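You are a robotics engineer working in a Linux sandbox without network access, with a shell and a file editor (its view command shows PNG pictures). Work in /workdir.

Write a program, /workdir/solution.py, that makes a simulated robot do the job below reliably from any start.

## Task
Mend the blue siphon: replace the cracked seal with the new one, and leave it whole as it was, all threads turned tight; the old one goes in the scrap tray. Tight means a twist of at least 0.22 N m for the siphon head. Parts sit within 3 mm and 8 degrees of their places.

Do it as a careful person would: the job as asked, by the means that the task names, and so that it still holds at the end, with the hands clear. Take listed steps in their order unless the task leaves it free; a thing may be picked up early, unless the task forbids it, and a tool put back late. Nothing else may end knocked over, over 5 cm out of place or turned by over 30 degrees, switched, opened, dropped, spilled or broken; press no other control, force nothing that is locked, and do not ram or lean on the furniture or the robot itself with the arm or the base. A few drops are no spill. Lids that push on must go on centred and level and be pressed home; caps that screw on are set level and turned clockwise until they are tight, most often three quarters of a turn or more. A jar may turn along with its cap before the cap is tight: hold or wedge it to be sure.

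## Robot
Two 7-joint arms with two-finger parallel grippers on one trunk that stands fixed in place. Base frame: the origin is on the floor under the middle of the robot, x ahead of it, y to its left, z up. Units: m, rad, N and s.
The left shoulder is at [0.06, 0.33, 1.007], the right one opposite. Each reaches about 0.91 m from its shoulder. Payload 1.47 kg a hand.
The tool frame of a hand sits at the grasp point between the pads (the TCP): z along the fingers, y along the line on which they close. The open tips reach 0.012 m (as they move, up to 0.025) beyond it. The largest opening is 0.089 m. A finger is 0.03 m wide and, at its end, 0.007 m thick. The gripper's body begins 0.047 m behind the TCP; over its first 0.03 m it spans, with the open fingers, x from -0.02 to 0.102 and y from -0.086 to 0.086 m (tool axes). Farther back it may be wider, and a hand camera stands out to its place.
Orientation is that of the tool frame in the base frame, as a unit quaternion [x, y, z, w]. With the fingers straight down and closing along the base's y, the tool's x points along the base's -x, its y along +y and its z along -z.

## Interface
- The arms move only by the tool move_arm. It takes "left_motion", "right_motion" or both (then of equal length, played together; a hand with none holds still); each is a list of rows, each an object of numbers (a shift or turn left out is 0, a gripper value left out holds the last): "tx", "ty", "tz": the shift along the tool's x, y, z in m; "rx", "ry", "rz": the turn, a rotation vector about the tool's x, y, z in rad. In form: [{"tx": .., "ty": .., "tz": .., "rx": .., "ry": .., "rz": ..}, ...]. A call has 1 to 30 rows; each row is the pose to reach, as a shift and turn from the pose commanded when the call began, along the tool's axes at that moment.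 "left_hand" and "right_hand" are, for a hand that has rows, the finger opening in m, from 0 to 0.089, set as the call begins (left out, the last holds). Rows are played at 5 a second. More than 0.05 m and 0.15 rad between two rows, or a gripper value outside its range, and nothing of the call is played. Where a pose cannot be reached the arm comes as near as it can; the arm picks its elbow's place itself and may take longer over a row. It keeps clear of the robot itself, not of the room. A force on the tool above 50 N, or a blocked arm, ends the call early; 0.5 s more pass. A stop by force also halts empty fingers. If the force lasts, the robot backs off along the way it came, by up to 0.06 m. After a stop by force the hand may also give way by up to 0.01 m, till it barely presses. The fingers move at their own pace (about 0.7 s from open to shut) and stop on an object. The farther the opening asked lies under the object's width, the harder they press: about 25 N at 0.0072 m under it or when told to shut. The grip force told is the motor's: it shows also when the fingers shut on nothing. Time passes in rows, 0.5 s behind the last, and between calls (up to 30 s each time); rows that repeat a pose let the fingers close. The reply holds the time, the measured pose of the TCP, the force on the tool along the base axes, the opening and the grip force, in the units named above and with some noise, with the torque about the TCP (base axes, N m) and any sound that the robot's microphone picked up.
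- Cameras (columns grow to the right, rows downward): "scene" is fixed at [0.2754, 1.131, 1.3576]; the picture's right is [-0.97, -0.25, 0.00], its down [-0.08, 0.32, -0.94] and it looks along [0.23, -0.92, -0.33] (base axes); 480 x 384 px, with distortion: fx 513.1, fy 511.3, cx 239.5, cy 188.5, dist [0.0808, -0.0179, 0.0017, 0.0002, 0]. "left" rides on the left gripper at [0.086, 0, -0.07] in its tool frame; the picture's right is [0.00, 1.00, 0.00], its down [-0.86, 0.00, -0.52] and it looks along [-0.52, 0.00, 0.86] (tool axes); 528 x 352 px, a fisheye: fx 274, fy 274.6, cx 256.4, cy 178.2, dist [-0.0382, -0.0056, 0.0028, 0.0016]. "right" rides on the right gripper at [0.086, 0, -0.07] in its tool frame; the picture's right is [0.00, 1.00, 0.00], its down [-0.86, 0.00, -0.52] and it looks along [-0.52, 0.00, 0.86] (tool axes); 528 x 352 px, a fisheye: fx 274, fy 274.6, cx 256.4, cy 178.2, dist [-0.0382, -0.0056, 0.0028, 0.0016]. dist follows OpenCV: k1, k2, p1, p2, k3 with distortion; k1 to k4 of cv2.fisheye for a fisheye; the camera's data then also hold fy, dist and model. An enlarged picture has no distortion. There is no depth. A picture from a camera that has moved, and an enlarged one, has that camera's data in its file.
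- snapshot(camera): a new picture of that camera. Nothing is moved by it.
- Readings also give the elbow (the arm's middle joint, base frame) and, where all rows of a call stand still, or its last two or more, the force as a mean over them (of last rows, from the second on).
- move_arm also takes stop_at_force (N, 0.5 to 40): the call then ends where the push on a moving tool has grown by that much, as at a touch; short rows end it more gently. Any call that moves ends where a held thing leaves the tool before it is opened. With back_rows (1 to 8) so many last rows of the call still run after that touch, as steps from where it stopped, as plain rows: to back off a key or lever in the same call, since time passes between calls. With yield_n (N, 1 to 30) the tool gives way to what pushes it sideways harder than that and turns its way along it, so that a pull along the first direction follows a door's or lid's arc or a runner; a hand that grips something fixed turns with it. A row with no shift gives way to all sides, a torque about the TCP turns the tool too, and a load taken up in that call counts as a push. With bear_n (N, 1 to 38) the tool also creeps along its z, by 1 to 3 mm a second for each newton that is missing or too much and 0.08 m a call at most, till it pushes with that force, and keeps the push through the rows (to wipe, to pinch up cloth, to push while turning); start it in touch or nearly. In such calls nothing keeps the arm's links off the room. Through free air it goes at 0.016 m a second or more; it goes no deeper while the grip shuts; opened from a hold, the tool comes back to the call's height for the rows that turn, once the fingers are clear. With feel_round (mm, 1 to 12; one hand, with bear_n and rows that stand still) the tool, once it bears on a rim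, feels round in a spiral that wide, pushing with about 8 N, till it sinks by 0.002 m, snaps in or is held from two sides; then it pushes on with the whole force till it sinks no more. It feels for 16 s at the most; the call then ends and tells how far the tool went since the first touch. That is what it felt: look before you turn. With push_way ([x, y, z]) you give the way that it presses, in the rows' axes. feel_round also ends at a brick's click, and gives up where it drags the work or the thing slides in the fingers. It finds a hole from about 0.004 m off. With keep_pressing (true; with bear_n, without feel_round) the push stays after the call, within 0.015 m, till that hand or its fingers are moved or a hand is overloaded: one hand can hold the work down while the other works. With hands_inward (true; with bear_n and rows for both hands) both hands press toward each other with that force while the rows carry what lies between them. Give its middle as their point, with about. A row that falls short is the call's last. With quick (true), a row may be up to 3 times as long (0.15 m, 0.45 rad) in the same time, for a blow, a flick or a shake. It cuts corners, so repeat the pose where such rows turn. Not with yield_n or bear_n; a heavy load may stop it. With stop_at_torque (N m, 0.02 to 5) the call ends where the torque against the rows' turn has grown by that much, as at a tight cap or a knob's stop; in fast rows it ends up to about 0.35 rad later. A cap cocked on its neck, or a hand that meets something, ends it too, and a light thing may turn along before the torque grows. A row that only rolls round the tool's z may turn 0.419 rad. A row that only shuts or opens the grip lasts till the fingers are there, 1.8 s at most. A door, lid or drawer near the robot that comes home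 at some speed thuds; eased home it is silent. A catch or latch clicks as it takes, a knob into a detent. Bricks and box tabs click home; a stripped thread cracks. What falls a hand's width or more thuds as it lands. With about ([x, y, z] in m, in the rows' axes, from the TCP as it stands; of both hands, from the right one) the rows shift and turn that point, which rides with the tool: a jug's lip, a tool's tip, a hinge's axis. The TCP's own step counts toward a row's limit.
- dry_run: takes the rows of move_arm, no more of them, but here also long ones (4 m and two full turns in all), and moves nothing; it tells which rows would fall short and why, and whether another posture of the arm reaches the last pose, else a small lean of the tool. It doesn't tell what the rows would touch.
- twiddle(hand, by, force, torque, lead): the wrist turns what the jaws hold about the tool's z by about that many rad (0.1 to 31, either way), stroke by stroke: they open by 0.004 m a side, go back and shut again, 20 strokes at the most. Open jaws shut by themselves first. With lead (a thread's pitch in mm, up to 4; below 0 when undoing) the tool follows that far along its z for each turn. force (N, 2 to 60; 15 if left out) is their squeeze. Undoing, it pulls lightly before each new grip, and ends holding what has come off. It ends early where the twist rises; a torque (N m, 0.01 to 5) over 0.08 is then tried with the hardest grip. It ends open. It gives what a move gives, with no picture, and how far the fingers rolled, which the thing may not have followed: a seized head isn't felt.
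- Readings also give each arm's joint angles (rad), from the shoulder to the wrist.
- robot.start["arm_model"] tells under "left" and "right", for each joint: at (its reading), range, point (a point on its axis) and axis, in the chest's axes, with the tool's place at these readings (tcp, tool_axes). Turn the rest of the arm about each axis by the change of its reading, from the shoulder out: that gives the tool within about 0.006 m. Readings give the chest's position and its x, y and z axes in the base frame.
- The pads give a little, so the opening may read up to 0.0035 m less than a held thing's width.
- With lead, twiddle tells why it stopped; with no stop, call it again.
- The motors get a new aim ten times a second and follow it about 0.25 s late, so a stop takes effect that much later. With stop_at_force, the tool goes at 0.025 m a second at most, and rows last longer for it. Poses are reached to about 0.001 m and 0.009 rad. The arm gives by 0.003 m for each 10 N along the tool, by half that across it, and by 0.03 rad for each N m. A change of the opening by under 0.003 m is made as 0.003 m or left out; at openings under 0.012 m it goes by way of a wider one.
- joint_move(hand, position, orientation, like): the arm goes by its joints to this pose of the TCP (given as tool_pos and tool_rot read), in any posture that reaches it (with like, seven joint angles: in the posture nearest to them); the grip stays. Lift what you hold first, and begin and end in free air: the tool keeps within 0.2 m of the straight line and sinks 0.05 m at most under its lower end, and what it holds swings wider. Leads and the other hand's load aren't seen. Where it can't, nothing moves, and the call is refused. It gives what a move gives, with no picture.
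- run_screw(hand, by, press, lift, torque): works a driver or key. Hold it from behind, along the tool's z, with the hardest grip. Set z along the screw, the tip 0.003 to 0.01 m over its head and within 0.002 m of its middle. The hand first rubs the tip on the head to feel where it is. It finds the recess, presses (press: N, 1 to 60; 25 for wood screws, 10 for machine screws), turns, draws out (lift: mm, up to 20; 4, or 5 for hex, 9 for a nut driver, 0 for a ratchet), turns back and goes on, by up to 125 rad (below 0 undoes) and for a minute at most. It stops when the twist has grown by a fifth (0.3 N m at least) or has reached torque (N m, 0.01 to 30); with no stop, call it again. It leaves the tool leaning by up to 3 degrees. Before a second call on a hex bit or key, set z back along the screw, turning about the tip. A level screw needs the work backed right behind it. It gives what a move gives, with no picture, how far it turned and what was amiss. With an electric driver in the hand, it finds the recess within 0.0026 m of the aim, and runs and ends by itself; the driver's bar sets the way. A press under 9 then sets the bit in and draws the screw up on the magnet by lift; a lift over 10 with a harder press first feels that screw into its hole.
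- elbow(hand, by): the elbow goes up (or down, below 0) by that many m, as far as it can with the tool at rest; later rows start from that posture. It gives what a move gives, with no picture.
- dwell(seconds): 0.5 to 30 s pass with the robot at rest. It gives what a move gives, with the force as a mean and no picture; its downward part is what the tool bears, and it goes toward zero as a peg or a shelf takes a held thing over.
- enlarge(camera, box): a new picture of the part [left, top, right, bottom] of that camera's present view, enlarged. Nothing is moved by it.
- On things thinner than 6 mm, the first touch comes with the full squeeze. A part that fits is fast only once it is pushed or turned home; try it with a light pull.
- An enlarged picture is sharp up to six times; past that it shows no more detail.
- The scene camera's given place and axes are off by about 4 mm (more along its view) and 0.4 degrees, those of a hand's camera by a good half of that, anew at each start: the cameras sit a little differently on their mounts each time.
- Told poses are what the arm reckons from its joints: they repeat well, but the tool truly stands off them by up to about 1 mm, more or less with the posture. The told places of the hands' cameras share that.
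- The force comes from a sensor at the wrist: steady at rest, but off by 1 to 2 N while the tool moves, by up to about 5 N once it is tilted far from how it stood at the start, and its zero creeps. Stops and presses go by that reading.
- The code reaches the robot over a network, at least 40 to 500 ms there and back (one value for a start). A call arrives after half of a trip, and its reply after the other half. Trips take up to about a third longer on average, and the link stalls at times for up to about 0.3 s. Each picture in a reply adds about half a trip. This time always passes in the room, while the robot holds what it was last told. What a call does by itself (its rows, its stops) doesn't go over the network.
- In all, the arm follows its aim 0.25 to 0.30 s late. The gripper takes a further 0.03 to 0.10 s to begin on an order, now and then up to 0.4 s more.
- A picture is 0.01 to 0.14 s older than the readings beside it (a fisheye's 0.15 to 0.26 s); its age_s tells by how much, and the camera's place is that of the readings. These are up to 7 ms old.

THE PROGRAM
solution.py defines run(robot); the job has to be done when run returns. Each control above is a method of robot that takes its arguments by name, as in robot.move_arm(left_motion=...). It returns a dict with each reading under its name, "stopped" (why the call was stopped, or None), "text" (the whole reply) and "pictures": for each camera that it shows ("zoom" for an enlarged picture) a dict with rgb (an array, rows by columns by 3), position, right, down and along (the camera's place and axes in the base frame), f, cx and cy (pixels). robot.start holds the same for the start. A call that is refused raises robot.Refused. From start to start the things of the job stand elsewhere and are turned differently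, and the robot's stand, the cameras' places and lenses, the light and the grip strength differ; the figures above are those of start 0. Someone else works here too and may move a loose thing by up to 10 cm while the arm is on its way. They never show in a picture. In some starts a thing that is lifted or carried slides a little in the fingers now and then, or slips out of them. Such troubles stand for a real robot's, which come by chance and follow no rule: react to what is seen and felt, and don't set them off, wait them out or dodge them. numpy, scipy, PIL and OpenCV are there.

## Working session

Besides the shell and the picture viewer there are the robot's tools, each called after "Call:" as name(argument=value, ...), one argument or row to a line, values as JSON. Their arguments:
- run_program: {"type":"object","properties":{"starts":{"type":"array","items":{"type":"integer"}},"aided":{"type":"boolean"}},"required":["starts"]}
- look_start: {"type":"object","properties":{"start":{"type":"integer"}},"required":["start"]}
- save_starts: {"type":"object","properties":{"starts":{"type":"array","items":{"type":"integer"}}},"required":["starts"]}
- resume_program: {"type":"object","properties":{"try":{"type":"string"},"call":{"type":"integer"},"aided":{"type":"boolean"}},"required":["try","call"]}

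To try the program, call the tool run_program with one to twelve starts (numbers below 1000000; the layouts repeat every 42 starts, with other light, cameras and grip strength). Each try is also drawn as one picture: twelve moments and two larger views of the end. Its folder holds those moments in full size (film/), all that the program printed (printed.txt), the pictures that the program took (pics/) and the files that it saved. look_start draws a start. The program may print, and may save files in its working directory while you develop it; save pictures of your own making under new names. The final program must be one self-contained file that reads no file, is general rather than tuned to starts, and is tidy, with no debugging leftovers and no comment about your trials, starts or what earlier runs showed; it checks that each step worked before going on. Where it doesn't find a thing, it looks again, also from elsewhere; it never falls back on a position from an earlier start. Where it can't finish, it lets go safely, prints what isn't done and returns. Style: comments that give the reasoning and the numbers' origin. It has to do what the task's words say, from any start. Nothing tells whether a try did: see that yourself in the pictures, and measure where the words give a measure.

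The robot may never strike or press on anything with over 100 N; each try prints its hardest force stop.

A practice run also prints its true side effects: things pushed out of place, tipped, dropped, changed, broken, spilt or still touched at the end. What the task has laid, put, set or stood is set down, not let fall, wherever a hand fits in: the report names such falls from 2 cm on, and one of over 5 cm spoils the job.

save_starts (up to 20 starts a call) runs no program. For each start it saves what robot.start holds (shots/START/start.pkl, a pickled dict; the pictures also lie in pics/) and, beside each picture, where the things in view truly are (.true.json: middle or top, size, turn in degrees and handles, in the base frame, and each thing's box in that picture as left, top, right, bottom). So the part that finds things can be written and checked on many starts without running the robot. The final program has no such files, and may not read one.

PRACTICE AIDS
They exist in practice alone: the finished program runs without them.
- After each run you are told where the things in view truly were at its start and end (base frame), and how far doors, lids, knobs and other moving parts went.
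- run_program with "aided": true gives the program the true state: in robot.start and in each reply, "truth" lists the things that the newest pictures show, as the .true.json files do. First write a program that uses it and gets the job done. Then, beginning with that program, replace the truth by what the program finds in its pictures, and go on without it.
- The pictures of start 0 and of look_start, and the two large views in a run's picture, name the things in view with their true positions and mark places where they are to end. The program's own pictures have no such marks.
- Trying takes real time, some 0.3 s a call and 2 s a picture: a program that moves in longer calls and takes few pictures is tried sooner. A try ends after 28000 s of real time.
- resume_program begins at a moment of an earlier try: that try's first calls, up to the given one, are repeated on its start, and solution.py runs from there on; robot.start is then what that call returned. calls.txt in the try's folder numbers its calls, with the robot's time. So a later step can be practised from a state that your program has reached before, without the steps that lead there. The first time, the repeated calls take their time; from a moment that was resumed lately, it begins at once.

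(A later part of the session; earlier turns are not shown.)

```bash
        return Pose(at(xy[:2] - middle(arm.load, lie)[:2], floor - floor_of(arm.load, lie)), yaw, tilt)

    def lower(self, arm, xy, floor, yaw, tilt, aimed=False):
        """Lower the load until it touches. Returns how far above the floor it has stopped."""
        pose = self.set_pose(arm, xy, floor, yaw, tilt)
        # The head's foot has to pass over the valve, which stands 0.036 above it.
        self.travel(arm, raised(pose, HOVER + (0.025 if arm.load is HEAD else 0.0)))
        touched = (arm.go(raised(pose, 0.025), step=0.005, stop_at_force=4)
                   or arm.go(raised(pose, 0.011), step=0.003, stop_at_force=4))
        for _ in range(3 if aimed and not touched else 0):
            # The fits have half a millimetre of play, and a pose is reached only to a whole one.
            miss = at(xy[:2] - arm.carried().foot[:2], 0.0)
            if np.linalg.norm(miss) < 0.0002:
                break
            pose = pose._replace(pos=pose.pos + miss)
            arm.go(raised(pose, 0.011), free=False)
        if not touched:
            arm.go(raised(pose, -0.005), step=0.001, free=False, stop_at_force=3)
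        return arm.pos[2] - pose.pos[2]

    def let_go(self, arm, floor):
        part, lie = arm.load, arm.carried()
        arm.load = None
        self.lies[part] = resting(part, middle(part, lie), floor, yaw_of(lie.axes))
        # A seal springs back by 0.006; this opening frees it and still fits into the tray.
        arm.fingers(part.gape if part is HEAD else part.width + 0.016)
        arm.go(raised(arm.pose, HOVER + (0.02 if part is HEAD else 0.0)), step=0.01)

    def set_aside(self, arm):
        """Stand the load on the table, as nearly upright as the hand can turn it."""
        wanted = righting_tilt(arm.grip.axes[:, 2])
        tilt = table_tilt(wanted)

        def yaws(point):
            outward = np.mean(arm.yaw_range(point))
            if tilt > 30 * DEG:         # the wrist bends this far with the fingers pointing away from the robot
                return outward + np.arange(-40, 41, 10) * DEG
            if abs(wanted - tilt) > 20 * DEG:       # it will lie again: let it lie crosswise, within easy reach
                return outward + np.array([-90, 90]) * DEG
            return None

        xy, yaw = self.free_spot(arm, arm.load, tilt, yaws)
        self.lower(arm, xy, TABLE, yaw, tilt)
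        self.let_go(arm, TABLE)

    def put_in_tray(self, arm):
        xy = self.find(arm, TRAY).foot
        stances = self.stances(arm, arm.load, resting(arm.load, xy, LINER), arm.grip_tilt)
        if not stances:
            return self.set_aside(arm)
        self.lower(arm, xy, LINER, stances[0][1].yaw, arm.grip_tilt)
        self.let_go(arm, LINER)

    def put_in_flask(self, arm):
        part, tilt = arm.load, righting_tilt(arm.grip.axes[:, 2])
        stances = self.stances(arm, part, resting(part, self.flask, part.seat), tilt)
        if stances:
            self.find_flask(arm, stances[0][1].yaw)
            stances = self.stances(arm, part, resting(part, self.flask, part.seat), tilt)
        if not stances:
            return self.set_aside(arm)
        short = self.lower(arm, self.flask, part.seat, stances[0][1].yaw, tilt, aimed=True)
        self.note("short", short)
        self.let_go(arm, part.seat)

    def at_goal(self, part, goal):
        if goal == "flask":
            return part in self.stack
        support = self.support(middle(part, self.lies[part]))
        return support == "tray" if goal == "tray" else support != "flask"

    def move(self, part, goal):
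        """Bring a loose part to its goal: "table", "tray" or "flask"."""
        for _ in range(10):
            if self.at_goal(part, goal):
                return
            lie = self.lies[part]
            # Only what stands upright on the table is gripped truly enough to go into the flask.
            stage = goal
            if goal == "flask" and not (lie.upright and self.support(lie.foot) != "flask"):
                stage = "table"
            arm, pose = self.choose_hand(part, stage)
            try:
                if not self.take(arm, part, pose):
                    continue
                arm.grip_tilt = pose.tilt
                {"table": self.set_aside, "tray": self.put_in_tray, "flask": self.put_in_flask}[stage](arm)
                self.find(arm, part)
            except Dropped:
                self.recover()
            lie = self.lies[part]
            if goal == "flask" and lie.upright and abs(lie.foot[2] - part.seat) < 0.001 and apart(
                    lie.foot, self.flask) < 0.002:
                self.stack.append(part)
        if not self.at_goal(part, goal):
            raise Unfinished(f"the {part.name} could not be brought to the {goal}")

    def note(self, *a):
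        pass

    # Holding the flask -----------------------------------------------------------------------------------

    def neck_pose(self, yaw, back=0.0):
        # 0.003 short of the axis, the camera under the hand stays 0.005 off the flask's body.
        return Pose(at(self.flask - (0.003 + back) * heading(yaw), NECK_GRIP), yaw, -90 * DEG)

    def holding_yaw(self):
        """The bearing along which the holder reaches for the neck: from its own side, clear of the rest."""
        holder = self.holder
        straight = bearing(at(self.flask, 0) - holder.shoulder)
        options = []
        for swing in np.arange(30, 91, 5) * DEG:
            yaw = holder.wound(at(self.flask, 0), straight - holder.sign * swing)
            way = [self.neck_pose(yaw, back) for back in np.arange(0, 0.13, 0.02)]
            gap = clearance(way, hand_balls(0.075), self.columns("flask", "table", *self.stack), self.board).min()
            if gap > 0 and holder.slack(way[0]) > 0.01:
                options.append((100 * max(0.015 - gap, 0) + 100 * max(0.05 - holder.slack(way[0]), 0)
                                + abs(swing - 55 * DEG) + 3 * max(abs(wrap(yaw)) - 75 * DEG, 0), yaw))
        if not options:
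            raise Unfinished("there is no way to the flask's neck for the holding hand")
        return min(options)[1]

    def hold_flask(self, look_yaw=None):
        """The holder grips the neck; the turner's camera guides it and then measures the held flask."""
        holder = self.holder
        self.park(holder)
        self.find_flask(self.turner, look_yaw)
        for _ in range(3):
            yaw, before = self.holding_yaw(), self.flask
            self.holding = True
            stopped = (holder.go(raised(self.neck_pose(yaw, 0.2), 0.08), opening=0.075)
                       or holder.go(self.neck_pose(yaw, 0.09)))
            self.find_flask(self.turner, look_yaw)
            if not (stopped or apart(before, self.flask) > 0.02 or holder.go(self.neck_pose(yaw, 0.07))
                    or holder.go(self.neck_pose(yaw), step=0.005, stop_at_force=5)):
                holder.fingers(NECK_WIDTH - 0.012)
                if abs(holder.width - NECK_WIDTH) < 0.005:
                    self.find_flask(self.turner, look_yaw)
                    return
            self.let_flask_go()
            self.find_flask(self.turner, look_yaw)
        raise Unfinished("the flask's neck could not be gripped")

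    def let_flask_go(self):
        if not self.holding:
            return
        holder, start = self.holder, self.holder.pose
        self.holding = False
        holder.fingers(0.075)
        back = at(-heading(start.yaw), 0.0)
        holder.go(start._replace(pos=start.pos + 0.09 * back), step=0.02)
        holder.go(raised(start._replace(pos=start.pos + 0.2 * back), 0.08))
        holder.go(self.rest_pose(holder))

    # The thread ------------------------------------------------------------------------------------------

    def turn_head(self, turn):
        """Note that the head has turned, anticlockwise above 0, and followed its thread."""
        lie = self.lies[HEAD]
        self.undone += turn
        self.lies[HEAD] = resting(HEAD, lie.foot, HEAD.seat + LOOSE * np.clip(self.undone / THREAD, 0, 1),
                                  yaw_of(lie.axes) + turn)

    def grip_head(self, which):
        """Grip the head on the flask, at the lowest (0) or the highest (-1) yaw that suits."""
        turner = self.turner
        for _ in range(3):
            lie = self.lies[HEAD]
            pose = grip_pose(HEAD, lie, self.grip_yaws(turner, HEAD, lie)[which], 0.0)
            turner.go(raised(pose, 0.06)._replace(yaw=turner.pose.yaw))
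            turner.go(raised(pose, 0.06))
            if self.close_on(turner, HEAD, pose):
                return
            self.find_flask(turner)
        raise Unfinished("the head could not be gripped")

    def stroke(self, turn, **options):
        """Turn the gripped head, following the thread. Returns why the stroke stopped early, or None."""
        turner, start = self.turner, self.turner.pose
        rise = LOOSE * (np.clip((self.undone + turn) / THREAD, 0, 1) - np.clip(self.undone / THREAD, 0, 1))
        stopped = turner.go(Pose(start.pos + rise * UP, start.yaw + turn, 0.0), free=False, **options)
        self.turn_head(turner.pose.yaw - start.yaw)
        return stopped

    def leave_head(self):
        """Let the head go, and see by its lever how far it has really turned: it may slip in the fingers."""
        turner, lie = self.turner, self.lies[HEAD]
        turner.fingers(HEAD.gape)
        turner.go(raised(turner.pose, 0.06), step=0.02)
        view = turner.close_up(lie.place(HEAD.top * UP), 0.07)
        lies = [resting(HEAD, lie.foot, lie.foot[2], yaw_of(lie.axes) + slip * DEG) for slip in range(-90, 91, 10)]
        share, seen = settle(view, HEAD.shape, match(view, HEAD.shape, lies, 0.005)[0][1], SLIDE, SPIN)
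        self.note("slip", share, wrap(yaw_of(seen.axes) - yaw_of(lie.axes)) / DEG)
        if share > 0.3:
            self.turn_head(wrap(yaw_of(seen.axes) - yaw_of(lie.axes)))

    def take_head_off(self):
        turner = self.turner
        self.park(self.holder)
        turner.fingers(HEAD.gape)
        self.hold_flask()
        if self.first_yaw is None:
            self.first_yaw = yaw_of(self.lies[HEAD].axes)
        high = turner.yaw_range(at(self.flask, 0), 12 * DEG)[1]
        for _ in range(14):         # a stroke is half a turn or more, so this is twice the thread
            self.grip_head(0)
            self.stroke(min(high - turner.pose.yaw, max(THREAD + 45 * DEG - self.undone, 60 * DEG)))
            if self.undone > THREAD + 20 * DEG:
                # A light pull shows whether the thread has let go.
                seated = turner.pose
                if not turner.go(raised(seated, 0.005), step=0.001, free=False, stop_at_force=4):
                    turner.go(seated, step=0.002, free=False, stop_at_force=4)
                    break
                turner.go(seated, free=False)
            self.leave_head()
        else:
            raise Unfinished("the head doesn't come off")
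        self.let_flask_go()
        try:
            self.lift(turner, HEAD)
            self.set_aside(turner)
            self.find(turner, HEAD)
        except Dropped:
            self.recover()
        self.move(HEAD, "table")

    def set_head_on(self):
        """Fetch the head and set it on the thread's start. True with it there, still gripped, and the flask held."""
        turner, lie = self.turner, self.lies[HEAD]
        # The thread takes the head at any yaw and is tight THREAD later: so this yaw ends as the first one was.
        turn = self.first_yaw + THREAD - yaw_of(lie.axes)
        low, high = turner.yaw_range(at(self.flask, 0), 12 * DEG)
        yaws = [yaw + np.array([0, -15, 15]) * DEG for yaw in self.grip_yaws(turner, HEAD, lie)]
        stances = [(cost + 3 * abs(np.sin(pose.yaw - yaw_of(lie.axes))), pose) for cost, pose in
                   self.stances(turner, HEAD, lie, 0.0, np.concatenate(yaws))
                   if low + 15 * DEG < turner.wound(at(self.flask, 0), pose.yaw + turn) < high - 5 * DEG]
        if not (lie.upright and stances):
            arm, pose = self.choose_hand(HEAD, "table")
            if self.take(arm, HEAD, pose):
                self.set_aside(arm)
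                self.find(arm, HEAD)
            return False
        if not self.take(turner, HEAD, min(stances, key=lambda stance: stance[0])[1]):
            return False
        yaw = turner.wound(at(self.flask, 0), turner.pose.yaw + self.first_yaw + THREAD - yaw_of(turner.carried().axes))
        self.hold_flask(yaw)
        if self.stack[-1] is VALVE and self.sag(turner) < 0.006:
            short = self.lower(turner, self.flask, HEAD.seat + LOOSE, yaw, 0.0, aimed=True)
            self.note("short", short)
            # On the rim of the neck, the head stands 0.006 too high.
            if short > 0.003:
                short -= self.sag(turner)
            if 0.003 < short < 0.009:
                turner.feel_round(0.003, 10)
                short = turner.carried().foot[2] - HEAD.seat - LOOSE
                self.note("felt", short)
            if short < 0.003:
                self.lies[HEAD] = resting(HEAD, self.flask, HEAD.seat + LOOSE, yaw_of(turner.carried().axes))
                self.stack.append(HEAD)
                self.undone, turner.load = THREAD, None
                return True
            turner.go(raised(turner.pose, 0.06), step=0.005)
        self.let_flask_go()
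        self.set_aside(turner)
        self.find(turner, HEAD)
        return False

    def screw_head_down(self):
        """Turn the gripped head until the twist rises. True if that was at the thread's end."""
        turner = self.turner
        low = turner.yaw_range(at(self.flask, 0), 12 * DEG)[0]
        stopped = None
        for _ in range(12):
            # The twist builds up over the last 28 degrees, by 0.0135 N m each. These are turned slowly, so that
            # the stop at 0.3 N m, which takes effect 0.25 s late, leaves about 0.35: well over the 0.22 asked.
            fast = min(turner.pose.yaw - low, self.undone - 45 * DEG)
            if fast > DEG:
                stopped = self.stroke(-fast, stop_at_torque=0.3)
            slow = min(turner.pose.yaw - low, self.undone + 45 * DEG)
            if not stopped and slow > DEG:
                stopped = self.stroke(-slow, stop_at_torque=0.3, turn_step=0.04)
            self.leave_head()
            self.note("undone", self.undone / DEG, stopped)
            if stopped or self.undone < -40 * DEG:
                break
            self.grip_head(-1)
        self.let_flask_go()
        return bool(stopped) and self.undone < 60 * DEG

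    def put_head_on(self):
        for _ in range(6):
            try:
                if self.set_head_on():
                    if self.screw_head_down():
                        return
                    self.take_head_off()
            except Dropped:
                self.recover()
            self.move(HEAD, "table")
            self.move(VALVE, "flask")
        raise Unfinished("the head could not be screwed on tight")

    def mend(self):
        self.survey()
        self.turner, self.holder = sorted(self.arms, key=lambda arm: apart(arm.shoulder, self.flask))
        self.take_head_off()
        self.move(VALVE, "table")
        self.move(OLD_SEAL, "tray")
        self.move(NEW_SEAL, "flask")
        self.move(VALVE, "flask")
        self.put_head_on()
        self.find(self.turner, HEAD)
        for arm in self.arms:
            self.park(arm)


def run(robot):
    Job(robot).mend()
EOF
python3 - <<'EOF'
s=open('/workdir/src/p5_job.py').read()
s=s.replace('''        for x, y in ((0.45, 0.25), (0.36, 0.33), (0.55, 0.2), None):
            pass
''','')
open('/workdir/src/p5_job.py','w').write(s)
s=open('/workdir/src/p4_arm.py').read()
s=s.replace("def go(self, goal, step=0.035, free=True,","def go(self, goal, step=0.035, turn_step=ROW_TURN, free=True,").replace("turn / ROW_TURN, 1e-9","turn / turn_step, 1e-9")
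open('/workdir/src/p4_arm.py','w').write(s)
EOF
cat > src/hooks.py <<'EOF'


# ======== practice only ========
import json, traceback, time
np.set_printoptions(precision=1, suppress=True, linewidth=220)
TRUE_NAME = {"head": "siphon head", "valve": "brass valve", "cracked seal": "cracked seal", "new seal": "new seal", "flask": "siphon flask", "scrap tray": "scrap tray"}
MID = {"head": .035, "valve": .0125, "cracked seal": .009, "new seal": .009, "flask": -.074, "scrap tray": .014}
class Spy:
    def __init__(s, r):
        s._r = r; s.start = r.start; s.truth = {}; s.n = 0; s.log = open("moves.txt", "w"); s.ev = open("log.txt", "w"); s.looks = []; s._note(r.start); s.fresh = []; s.Refused = r.Refused
    def _note(s, rep):
        for t in rep.get("truth", []): s.truth[t["name"]] = t
    def say(s, *a):
        line = " ".join(("%.2f" % x if isinstance(x, float) else str(x)) for x in (s.n,) + a)
        s.ev.write(line + "\n"); s.ev.flush()
    def __getattr__(s, name):
        f = getattr(s._r, name)
        def g(**kw):
            rep = f(**kw); s.n += 1; s._note(rep); s.fresh = [t["name"] for t in rep.get("truth", [])]
            if name == "move_arm":
                h = "left" if "left_motion" in kw else "right"
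                R = Rotation.from_quat(rep[h + "_tool_rot"]).as_matrix()
                extra = [k for k in rep if "joints allow" not in k and not k.startswith(('left_', 'right_', 'chest', 'time', 'stopped', 'text', 'truth', 'pictures', 'arm_model'))]
                line = f"{s.n} t{rep['time']} {h[0]} n{len(kw[h+'_motion'])} {rep[h+'_tool_pos']} yaw {np.degrees(np.arctan2(-R[0,1],R[1,1])):.1f} tilt {np.degrees(np.arctan2(R[2,0],-R[2,2])):.1f} F{rep[h+'_contact_force']} T{rep[h+'_ft_torque']} w{rep[h+'_grip_width']} {rep[h+'_gripper_force']} q{rep[h+'_joint angles']} el{rep[h+'_elbow']} {(rep['stopped'] or '')[:200]} {[(k, rep[k]) for k in extra]}"
                s.log.write(line + "\n"); s.log.flush()
                if extra or (rep["stopped"] and "stop_at_force" not in kw): s.say("  !", h, (rep["stopped"] or "")[:200], [(k, rep[k]) for k in extra])
            return rep
        return g
_look = Bench.look
def look(self, arm, thing, guess, pose):
    view, lie = _look(self, arm, thing, guess, pose); r = self.robot
    t = r.truth.get(TRUE_NAME[thing.name]) if TRUE_NAME[thing.name] in r.fresh else None
    r.looks.append(dict(call=r.n, side=arm.side, kind=thing.name, tag="top", guess=guess.foot.tolist(), gaxes=guess.axes.tolist(), truth=t, pos=arm.pos.tolist(), axes=arm.axes.tolist(), cam=list(map(float, view.picture["position"])), b=None if arm.camera_error is None else arm.camera_error.tolist()))
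    json.dump(r.looks, open("looks.json", "w"))
    if lie is None: r.say("look", arm.side[0], thing.name, "NONE", t and (t["centre"], t.get("tilt")))
    else:
        c = lie.place(MID[thing.name] * UP)
        r.say("look", arm.side[0], thing.name, "yaw %.0f" % (arm.pose.yaw / DEG), c * 1000, "y %.1f lean %.0f" % (yaw_of(lie.axes) / DEG, np.arccos(min(lie.axes[2, 2], 1)) / DEG), "q", LASTQ[-1:], "dguess", (lie.foot - guess.foot) * 1000, *(("err", (c - t["centre"]) * 1000, t["yaw"], t.get("tilt")) if t else ()))
    return view, lie
Bench.look = look
LASTQ = []
_settle = settle
def settle(*a):
    r = _settle(*a); LASTQ.append(round(float(r[0]), 2)); return r
def logged(cls, name, show=lambda self, res: res):
    f = getattr(cls, name)
    def g(self, *a, **k):
        res = f(self, *a, **k)
        self.robot.say(name, *[getattr(x, "name", getattr(x, "side", x if isinstance(x, str) else "")) for x in a], "->", show(self, res)); return res
    setattr(cls, name, g)
logged(Bench, "calibrate", lambda s, r: [a.camera_error if a.camera_error is None else a.camera_error * 1000 for a in s.arms])
logged(Bench, "scan", lambda s, r: r and r.foot * 1000)
logged(Job, "choose_hand", lambda s, r: (r[0].side, round(r[1].yaw / DEG), round(r[1].tilt / DEG)))
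logged(Job, "take"); logged(Job, "move"); logged(Job, "recover"); logged(Job, "set_head_on"); logged(Job, "screw_head_down")
logged(Job, "sag", lambda s, r: (round(r * 1000, 1), LASTQ[-1]))
logged(Job, "lower", lambda s, r: [round(r * 1000, 1)] + [((a.carried().foot[:2] - s.flask) * 1000) for a in s.arms if a.load and apart(a.pos, s.flask) < .02])
Job.note = lambda self, *a: self.robot.say(*a)
def run(robot):
    j = Job(Spy(robot))
    try:
        j.mend(); print("done", j.robot.n)
    except Exception as e:
        print("FAILED", j.robot.n, repr(e)); j.robot.say(traceback.format_exc())
EOF
sh build.sh hooks.py && cat > t10.py <<'EOF'
from data import *
import solution as S
from solution import *
import sys,time
np.set_printoptions(precision=2,suppress=True,linewidth=200)
TH={'valve':VALVE,'new seal':NEW_SEAL,'cracked seal':OLD_SEAL,'head':HEAD,'neck':NECK}
H={'valve':0.0125,'new seal':0.009,'cracked seal':0.009,'head':0.035,'neck':-0.074}
for kind in TH:
    R=[];t0=time.time()
    for l in looks():
        if l['kind']!=kind or l['tag']!='top': continue
        t=np.array(l['truth']['centre']); v=View(load(l['png'])); th=TH[kind]
        floor=l['z']-th.top
        if kind=='head' and t[2]>.9: floor=min(t[2]-.035,.912)
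        lie=recognise(v,th,resting(th,np.array(l['guess']),floor),.035 if kind=='head' else .025)
        if lie is None or not lie.upright or l['truth']['tilt']>3 or apart(lie.foot,t)>.007: print(' ',kind,l['run'],l['call'],'true',t,l['truth']['tilt'],'off guess %.0f'%(1000*apart(t,l['guess'])),lie and (lie.place(H[kind]*UP)*1000,round(np.arccos(min(1,lie.axes[2,2]))/DEG)),max(S.LASTQ))
        else: R.append(S.LASTQ[0])
        S.LASTQ.clear()
    print(kind,len(R),np.percentile(R,[0,10,50]),time.time()-t0)
EOF
python3 t10.py
```

```text
  valve 13 170 true [ 0.4  -0.01  0.75] 0 off guess 73 None 0.0
  valve 3 170 true [0.56 0.15 0.75] 91 off guess 21 (array([559.06, 148.17, 751.01]), 85) 0.75
  valve 3 172 true [0.56 0.15 0.75] 91 off guess 0 (array([556.39, 146.96, 749.37]), 0) 0.5
  valve 3 181 true [0.56 0.15 0.75] 91 off guess 1 (array([555.36, 146.9 , 748.74]), 0) 0.49
  valve 3 190 true [0.56 0.15 0.75] 91 off guess 1 (array([556.07, 146.94, 748.84]), 0) 0.5
  valve 3 199 true [0.56 0.15 0.75] 91 off guess 0 (array([556.71, 146.7 , 748.85]), 0) 0.51
  valve 15 169 true [ 0.53 -0.2   0.75] 2 off guess 73 (array([ 592.55, -212.15,  751.35]), 0) 1.0
valve 39 [0.76 0.79 0.97] 7.373772621154785
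new seal 25 [0.79 0.86 1.  ] 2.0069375038146973
cracked seal 14 [0.87 0.88 0.95] 1.2586443424224854
  head 37 218 true [ 0.61 -0.1   0.95] 32 off guess 17 (array([ 611.64, -104.91,  950.07]), 33) 0.82
  head 37 220 true [ 0.61 -0.1   0.95] 32 off guess 0 (array([ 613.32, -105.22,  949.91]), 32) 0.86
  head 37 224 true [ 0.61 -0.1   0.95] 32 off guess 0 (array([ 612.38, -104.61,  949.94]), 32) 0.85
  head 37 229 true [ 0.62 -0.1   0.95] 33 off guess 11 None 0.36
  head 37 244 true [ 0.63 -0.12  0.95] 31 off guess 14 (array([ 630.92, -114.16,  949.68]), 30) 0.72
  head 37 246 true [ 0.63 -0.12  0.95] 31 off guess 0 (array([ 631.2 , -112.95,  949.99]), 31) 0.86
  head 4 214 true [0.52 0.14 0.94] 19 off guess 7 (array([518.82, 139.43, 942.91]), 0) 0.49
  head 4 218 true [0.52 0.14 0.94] 19 off guess 0 (array([519.15, 140.15, 941.8 ]), 0) 0.52
head 103 [0.45 0.61 0.73] 63.74734687805176
neck 13 [0.6  0.61 0.77] 0.8726053237915039
```

```bash
cd /workdir && wc -l src/*.py && cat build.sh && cat src/p1_base.py src/p2_view.py
```

```text
   63 src/hooks.py
   68 src/hooks_v1.py
  145 src/p1_base.py
  149 src/p2_view.py
  157 src/p3_fine.py
  214 src/p4_arm.py
  715 src/p5_job.py
   16 src/x.py
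   20 src/x_tol.py
 1547 total
cd /workdir && cat src/p1_base.py src/p2_view.py src/p3_fine.py src/p4_arm.py src/p5_job.py ${1:+src/$1} > solution.py && python3 -c "import ast;ast.parse(open('/workdir/solution.py').read())"
"""Mend the blue siphon: swap its cracked seal for the new one.

The head is unscrewed and set aside, the brass valve that stands in the seal is set aside, the cracked seal
goes into the scrap tray, and the siphon is put together again as its instruction board shows: seal (stem
down), valve, head. One hand holds the flask's neck while the other turns the head.

Lengths are in m, angles in rad, places in the base frame unless a comment says otherwise.
"""
from collections import namedtuple
from dataclasses import dataclass, replace

import cv2
import numpy as np
from scipy.spatial.transform import Rotation

DEG = np.pi / 180
UP = np.array([0.0, 0.0, 1.0])


class Unfinished(Exception):
    """The job can't be taken any further; the message says why."""


class Dropped(Exception):
    """A part has slipped out of the fingers."""


def wrap(angle):
    return (angle + np.pi) % (2 * np.pi) - np.pi


def heading(angle):
    return np.array([np.cos(angle), np.sin(angle)])


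def bearing(vector):
    return np.arctan2(vector[1], vector[0])


def yaw_of(axes):
    """The turn about the vertical of a frame whose y axis is about level."""
    return np.arctan2(-axes[0, 1], axes[1, 1])


def at(xy, z):
    """Points with these ground coordinates at height z."""
    xy = np.asarray(xy, float)[..., :2]
    xy, z = np.broadcast_arrays(xy, np.asarray(z, float)[..., None])
    return np.concatenate([xy, z[..., :1]], axis=-1)


def apart(a, b):
    return float(np.hypot(a[0] - b[0], a[1] - b[1]))


# ---------------------------------------------------------------------------------------------------------
# The things. Their sizes are measured on enlarged pictures of them; their places are always looked up.
# ---------------------------------------------------------------------------------------------------------
TABLE = 0.74                      # height of the table top
LINER = TABLE + 0.004             # and of the floors of the dish and the tray
FLASK_RADIUS = 0.042
NECK_GRIP = TABLE + 0.145         # the neck is bare from 0.126 to 0.163 up, and a finger is 0.03 wide
NECK_WIDTH = 0.042
HEAD_REACH = 0.062                # lever and spout stand out this far from the head's axis
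PITCH = 0.003                     # of the head's thread
THREAD = 1074 * DEG               # from where the thread starts to where the head is tight
LOOSE = PITCH * THREAD / (2 * np.pi)        # so it stands this much higher on the thread's start


def turned(*profile):
    """The corners of a round piece, from pairs of radius and height in mm."""
    circle = heading(np.arange(0, 360, 7.5) * DEG).T
    return np.concatenate([at(radius * circle, height) for radius, height in profile]) / 1000


def bar(width, *profile):
    """The corners of a flat piece, from its side view in mm."""
    return np.array([(x, side * width / 2, z) for x, z in profile for side in (-1, 1)]) / 1000


@dataclass(eq=False)
class Thing:
    """Heights count from the thing's foot, except seat. The head's x axis points along its spout."""
    name: str
    shape: dict             # convex pieces, listed under the tone that sets them off from their surroundings
    radius: float
    top: float              # height of the edge by which it is located
    face: dict = None       # all that shows of it from above, where that isn't its shape
    yaws: tuple = (0,)      # the turns (degrees) at which it looks different
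    leans: tuple = ()       # the leans (degrees) at which to look for it when it doesn't stand upright
    seat: float = 0.0       # height of its foot when it is home in the flask
    band: float = 0.0       # the height at which it is gripped
    width: float = 0.0      # what the opening reads on it
    squeeze: float = 0.0    # the opening asked to hold it: 0.007 under its width gives the full force
    gape: float = 0.0       # the opening on the way down

    def corners(self):
        return np.concatenate([piece for pieces in self.shape.values() for piece in pieces] + [np.zeros((1, 3))])


HEAD = Thing("head", {"red": [bar(13.6, (1.7, 70.4), (-51.3, 63.9), (-51, 59.5), (3.5, 65.3)),
                              bar(13.6, (-51.3, 63.9), (-56.8, 53.9), (-55.5, 51.6), (-51, 59.5))],
                      "grey": [turned((24.3, 20), (24.3, 49), (23.4, 54), (22.3, 58), (19.5, 61), (10, 65))]},
             radius=0.026, top=0.052, yaws=range(0, 360, 10), leans=(-30, -15, 15, 30),
             seat=TABLE + 0.163, band=0.0235, width=0.0486, squeeze=0.038, gape=0.076)
VALVE = Thing("valve", {"yellow": [turned((6, 0), (6, 6)), turned((10.5, 6), (10.5, 17.7)), turned((4, 18), (4, 25))]},
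              radius=0.0105, top=0.018, face={"yellow": [turned((10.35, 17), (10.35, 17.8))]}, leans=(20, 53, 90, 133),
              seat=TABLE + 0.183, band=0.012, width=0.0208, squeeze=0.012, gape=0.044)
NEW_SEAL = Thing("new seal", {"red": [turned((10.5, 0), (10.5, 7)), turned((16.8, 7), (16.8, 17.5))]},
                 radius=0.017, top=0.018, leans=(20, 47, 90, 180),
                 seat=TABLE + 0.171, band=0.012, width=0.028, squeeze=0.022, gape=0.052)
OLD_SEAL = replace(NEW_SEAL, name="cracked seal", shape={"dark": NEW_SEAL.shape["red"]})
NECK = Thing("flask", {"bright": [turned((19.55, 14.5), (19.55, 15))]}, radius=0.02, top=0.015, seat=HEAD.seat)
TRAY = Thing("scrap tray", {"yellow": [bar(100, (-50, 27), (-50, 28), (50, 28), (50, 27))]},
             radius=0.071, top=0.028, yaws=range(0, 90, 5))


class Lie(namedtuple("Lie", "foot axes")):
    """How a thing lies: the place of its foot, and its axes."""

    def place(self, points):
        return self.foot + np.asarray(points) @ self.axes.T

    def shifted(self, by):
        return Lie(self.foot + by, self.axes)

    @property
    def upright(self):
        return self.axes[2, 2] > np.cos(8 * DEG)


def resting(thing, xy, floor, yaw=0.0, lean=0.0):
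    """The lie that leans toward yaw, with the gripped band over xy and the lowest corner on the floor."""
    axes = Rotation.from_euler("yz", [lean, yaw]).as_matrix()
    return Lie(at(xy[:2] - thing.band * axes[:2, 2], floor - (thing.corners() @ axes[2]).min()), axes)


def middle(thing, lie):
    return lie.place(thing.band * UP)


def floor_of(thing, lie):
    return lie.place(thing.corners())[:, 2].min()


# ---------------------------------------------------------------------------------------------------------
# Pictures
# ---------------------------------------------------------------------------------------------------------
# Hue range (degrees) and saturation range of each paint. Sun and shade change a paint's brightness tenfold
# but these only a little, so brightness is left out.
PAINTS = {
    "red": (-20, 21, 0.60, 1.0),
    "yellow": (33, 57, 0.60, 1.0),
    "flask": (198, 234, 0.66, 1.0),
    "table": (183, 226, 0.20, 0.66),
}


def paint_mask(rgb, paint):
    hue, saturation, value = cv2.split(cv2.cvtColor(rgb.astype(np.float32) / 255, cv2.COLOR_RGB2HSV))
    low, high, pale, deep = PAINTS[paint]
    # Below 4 % of full brightness the grain decides the hue.
    return ((hue - low) % 360 <= high - low) & (saturation >= pale) & (saturation <= deep) & (value > 0.04)


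class View:
    """A picture with its camera. shift corrects the camera's told place."""

    def __init__(self, picture, shift=(0.0, 0.0, 0.0)):
        self.picture = picture
        self.rgb = np.asarray(picture["rgb"])
        self.position = np.array(picture["position"], float) + shift
        u, _, vt = np.linalg.svd(np.array([picture["right"], picture["down"], picture["along"]], float).T)
        self.axes = u @ vt

    def project(self, points):
        """Pixels of points; those behind the camera come out far outside the picture."""
        x, y, z = np.moveaxis((np.asarray(points, float) - self.position) @ self.axes, -1, 0)
        model, k = self.picture.get("model"), self.picture.get("dist")
        if model == "fisheye":
            r = np.hypot(x, y) + 1e-12
            t = np.arctan2(r, z)
            scale = t * (1 + k[0] * t**2 + k[1] * t**4 + k[2] * t**6 + k[3] * t**8) / r
            u, v, valid = x * scale, y * scale, t < 1.0          # the lens goes black beyond 1 rad
        else:
            valid = z > 0.5 * np.hypot(x, y)
            u, v = x / np.where(valid, z, 1), y / np.where(valid, z, 1)
            if model == "radial":
                r2 = u * u + v * v
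                gain = 1 + k[0] * r2 + k[1] * r2**2 + k[4] * r2**3
                u, v = (u * gain + 2 * k[2] * u * v + k[3] * (r2 + 2 * u * u),
                        v * gain + k[2] * (r2 + 2 * v * v) + 2 * k[3] * u * v)
        f = self.picture["f"]
        pixels = np.stack([f * u + self.picture["cx"], self.picture.get("fy", f) * v + self.picture["cy"]], -1)
        return np.where(valid[..., None], pixels, -1e3)

    def sees(self, points):
        pixels = self.project(points)
        return ((pixels >= 0) & (pixels <= np.array(self.rgb.shape[1::-1]) - 1)).all(-1)

    def sample(self, points, image=None):
        """Values of the picture, or of an image made from it, at a 2-d array of points; 0 where unseen."""
        image = self.rgb if image is None else image
        pixels = self.project(points).astype(np.float32)
        return cv2.remap(image.astype(np.float32), pixels[..., 0], pixels[..., 1], cv2.INTER_LINEAR)

    def share(self, paint, points):
        return self.sample(points, paint_mask(self.rgb, paint))


def square(centre, half, cell):
    """Ground coordinates of a square of cells: x grows along the first index, y along the second."""
    steps = np.arange(-half, half + cell / 2, cell)
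    return np.stack(np.meshgrid(centre[0] + steps, centre[1] + steps, indexing="ij"), -1)


def ring_mean(image, inner, outer, cell):
    """For each cell, the image's mean between two distances from it."""
    distance = np.linalg.norm(square((0, 0), np.ceil(outer / cell) * cell, cell), axis=-1)
    kernel = ((distance >= inner) & (distance <= outer)).astype(np.float32)
    return cv2.filter2D(image.astype(np.float32), -1, kernel / kernel.sum(), borderType=cv2.BORDER_CONSTANT)


def peak(score, cells):
    index = np.unravel_index(np.argmax(score), score.shape)
    return cells[index], float(score[index])


# ---------------------------------------------------------------------------------------------------------
# Finding things from afar. Each view is laid onto level planes; a thing lies where the views agree.
# ---------------------------------------------------------------------------------------------------------
CELL = 0.004
FIELD = square((0.58, 0.0), 0.42, CELL)         # all of the table that the arms can reach


def spot_flask(views):
    """The flask's axis: deep blue fills its body in every view, and ends at its sides."""
    score = np.zeros(FIELD.shape[:2])
    for view in views:
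        blue = paint_mask(view.rgb, "flask")
        away = FIELD - view.position[:2]
        across = away[..., ::-1] * [-1, 1] / (np.linalg.norm(away, axis=-1, keepdims=True) + 1e-9)
        weights = {-0.055: -0.5, -0.03: 1, 0.0: 1, 0.03: 1, 0.055: -0.5}
        heights = (0.03, 0.05, 0.07, 0.09)
        seen = sum(weight * view.sample(at(FIELD + offset * across, TABLE + z), blue)
                   for offset, weight in weights.items() for z in heights) / (3 * len(heights))
        # The root favours a place that all views support over one that a single view fills.
        score += np.sqrt(np.clip(seen, 0, 1))
    place, best = peak(cv2.GaussianBlur(score, (0, 0), 1.5), FIELD)
    return place if best > 1.15 else None


def bare_table(views, flask):
    """Cells that show the table's paint in a view that isn't looking at them through the flask."""
    votes = np.zeros(FIELD.shape[:2])
    for view in views:
        hidden = np.zeros(votes.shape, bool)
        for z in np.arange(0.0, 0.14, 0.02):
            crossing = FIELD + (view.position[:2] - FIELD) * z / (view.position[2] - TABLE)
            hidden |= np.linalg.norm(crossing - flask, axis=-1) < FLASK_RADIUS + 0.008
        votes += (view.share("table", at(FIELD, TABLE)) > 0.5) & ~hidden
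    bare = cv2.morphologyEx((votes > 0).astype(np.uint8), cv2.MORPH_OPEN, np.ones((3, 3), np.uint8))
    labels = cv2.connectedComponents(bare, connectivity=4)[1]
    around = labels[(np.linalg.norm(FIELD - flask, axis=-1) < 0.15) & (bare > 0)]
    return labels == np.bincount(around).argmax() if around.size else bare > 0


def spot_board(bare):
    """The x of the instruction board's foot: behind it, only narrow strips of the table show."""
    widths = bare.sum(axis=1)
    rows = np.flatnonzero(widths > 0.4 * widths.max())
    return FIELD[rows[-1], 0, 0] - 0.02          # the board may stand askew by that much


def spot_tray(views, bare):
    """The middle of the yellow tray, which is 0.1 wide and 0.028 high."""
    yellow = [view.share("yellow", at(FIELD, TABLE + 0.014)) for view in views]
    agreed = np.minimum(sum(yellow), 2) / 2
    score = ring_mean(agreed, 0, 0.05, CELL) - ring_mean(agreed, 0.07, 0.085, CELL)
    place, best = peak(score * (ring_mean(bare, 0.07, 0.1, CELL) > 0.2), FIELD)
    return place if best > 0.4 else None


def spot_new_seal(views, bare):
    """A red ring at table level, seen twice. The board's red drawings have no table around them."""
    scores = []
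    for view in views:
        red = view.share("red", at(FIELD, TABLE + 0.016))
        scores.append(np.clip(ring_mean(red, 0, 0.017, CELL) - 2 * ring_mean(red, 0.028, 0.04, CELL), 0, 1))
    second = np.sort(scores, axis=0)[-2]
    place, best = peak(second * (ring_mean(bare, 0.05, 0.1, CELL) > 0.2), FIELD)
    return place if best > 0.3 else None
```

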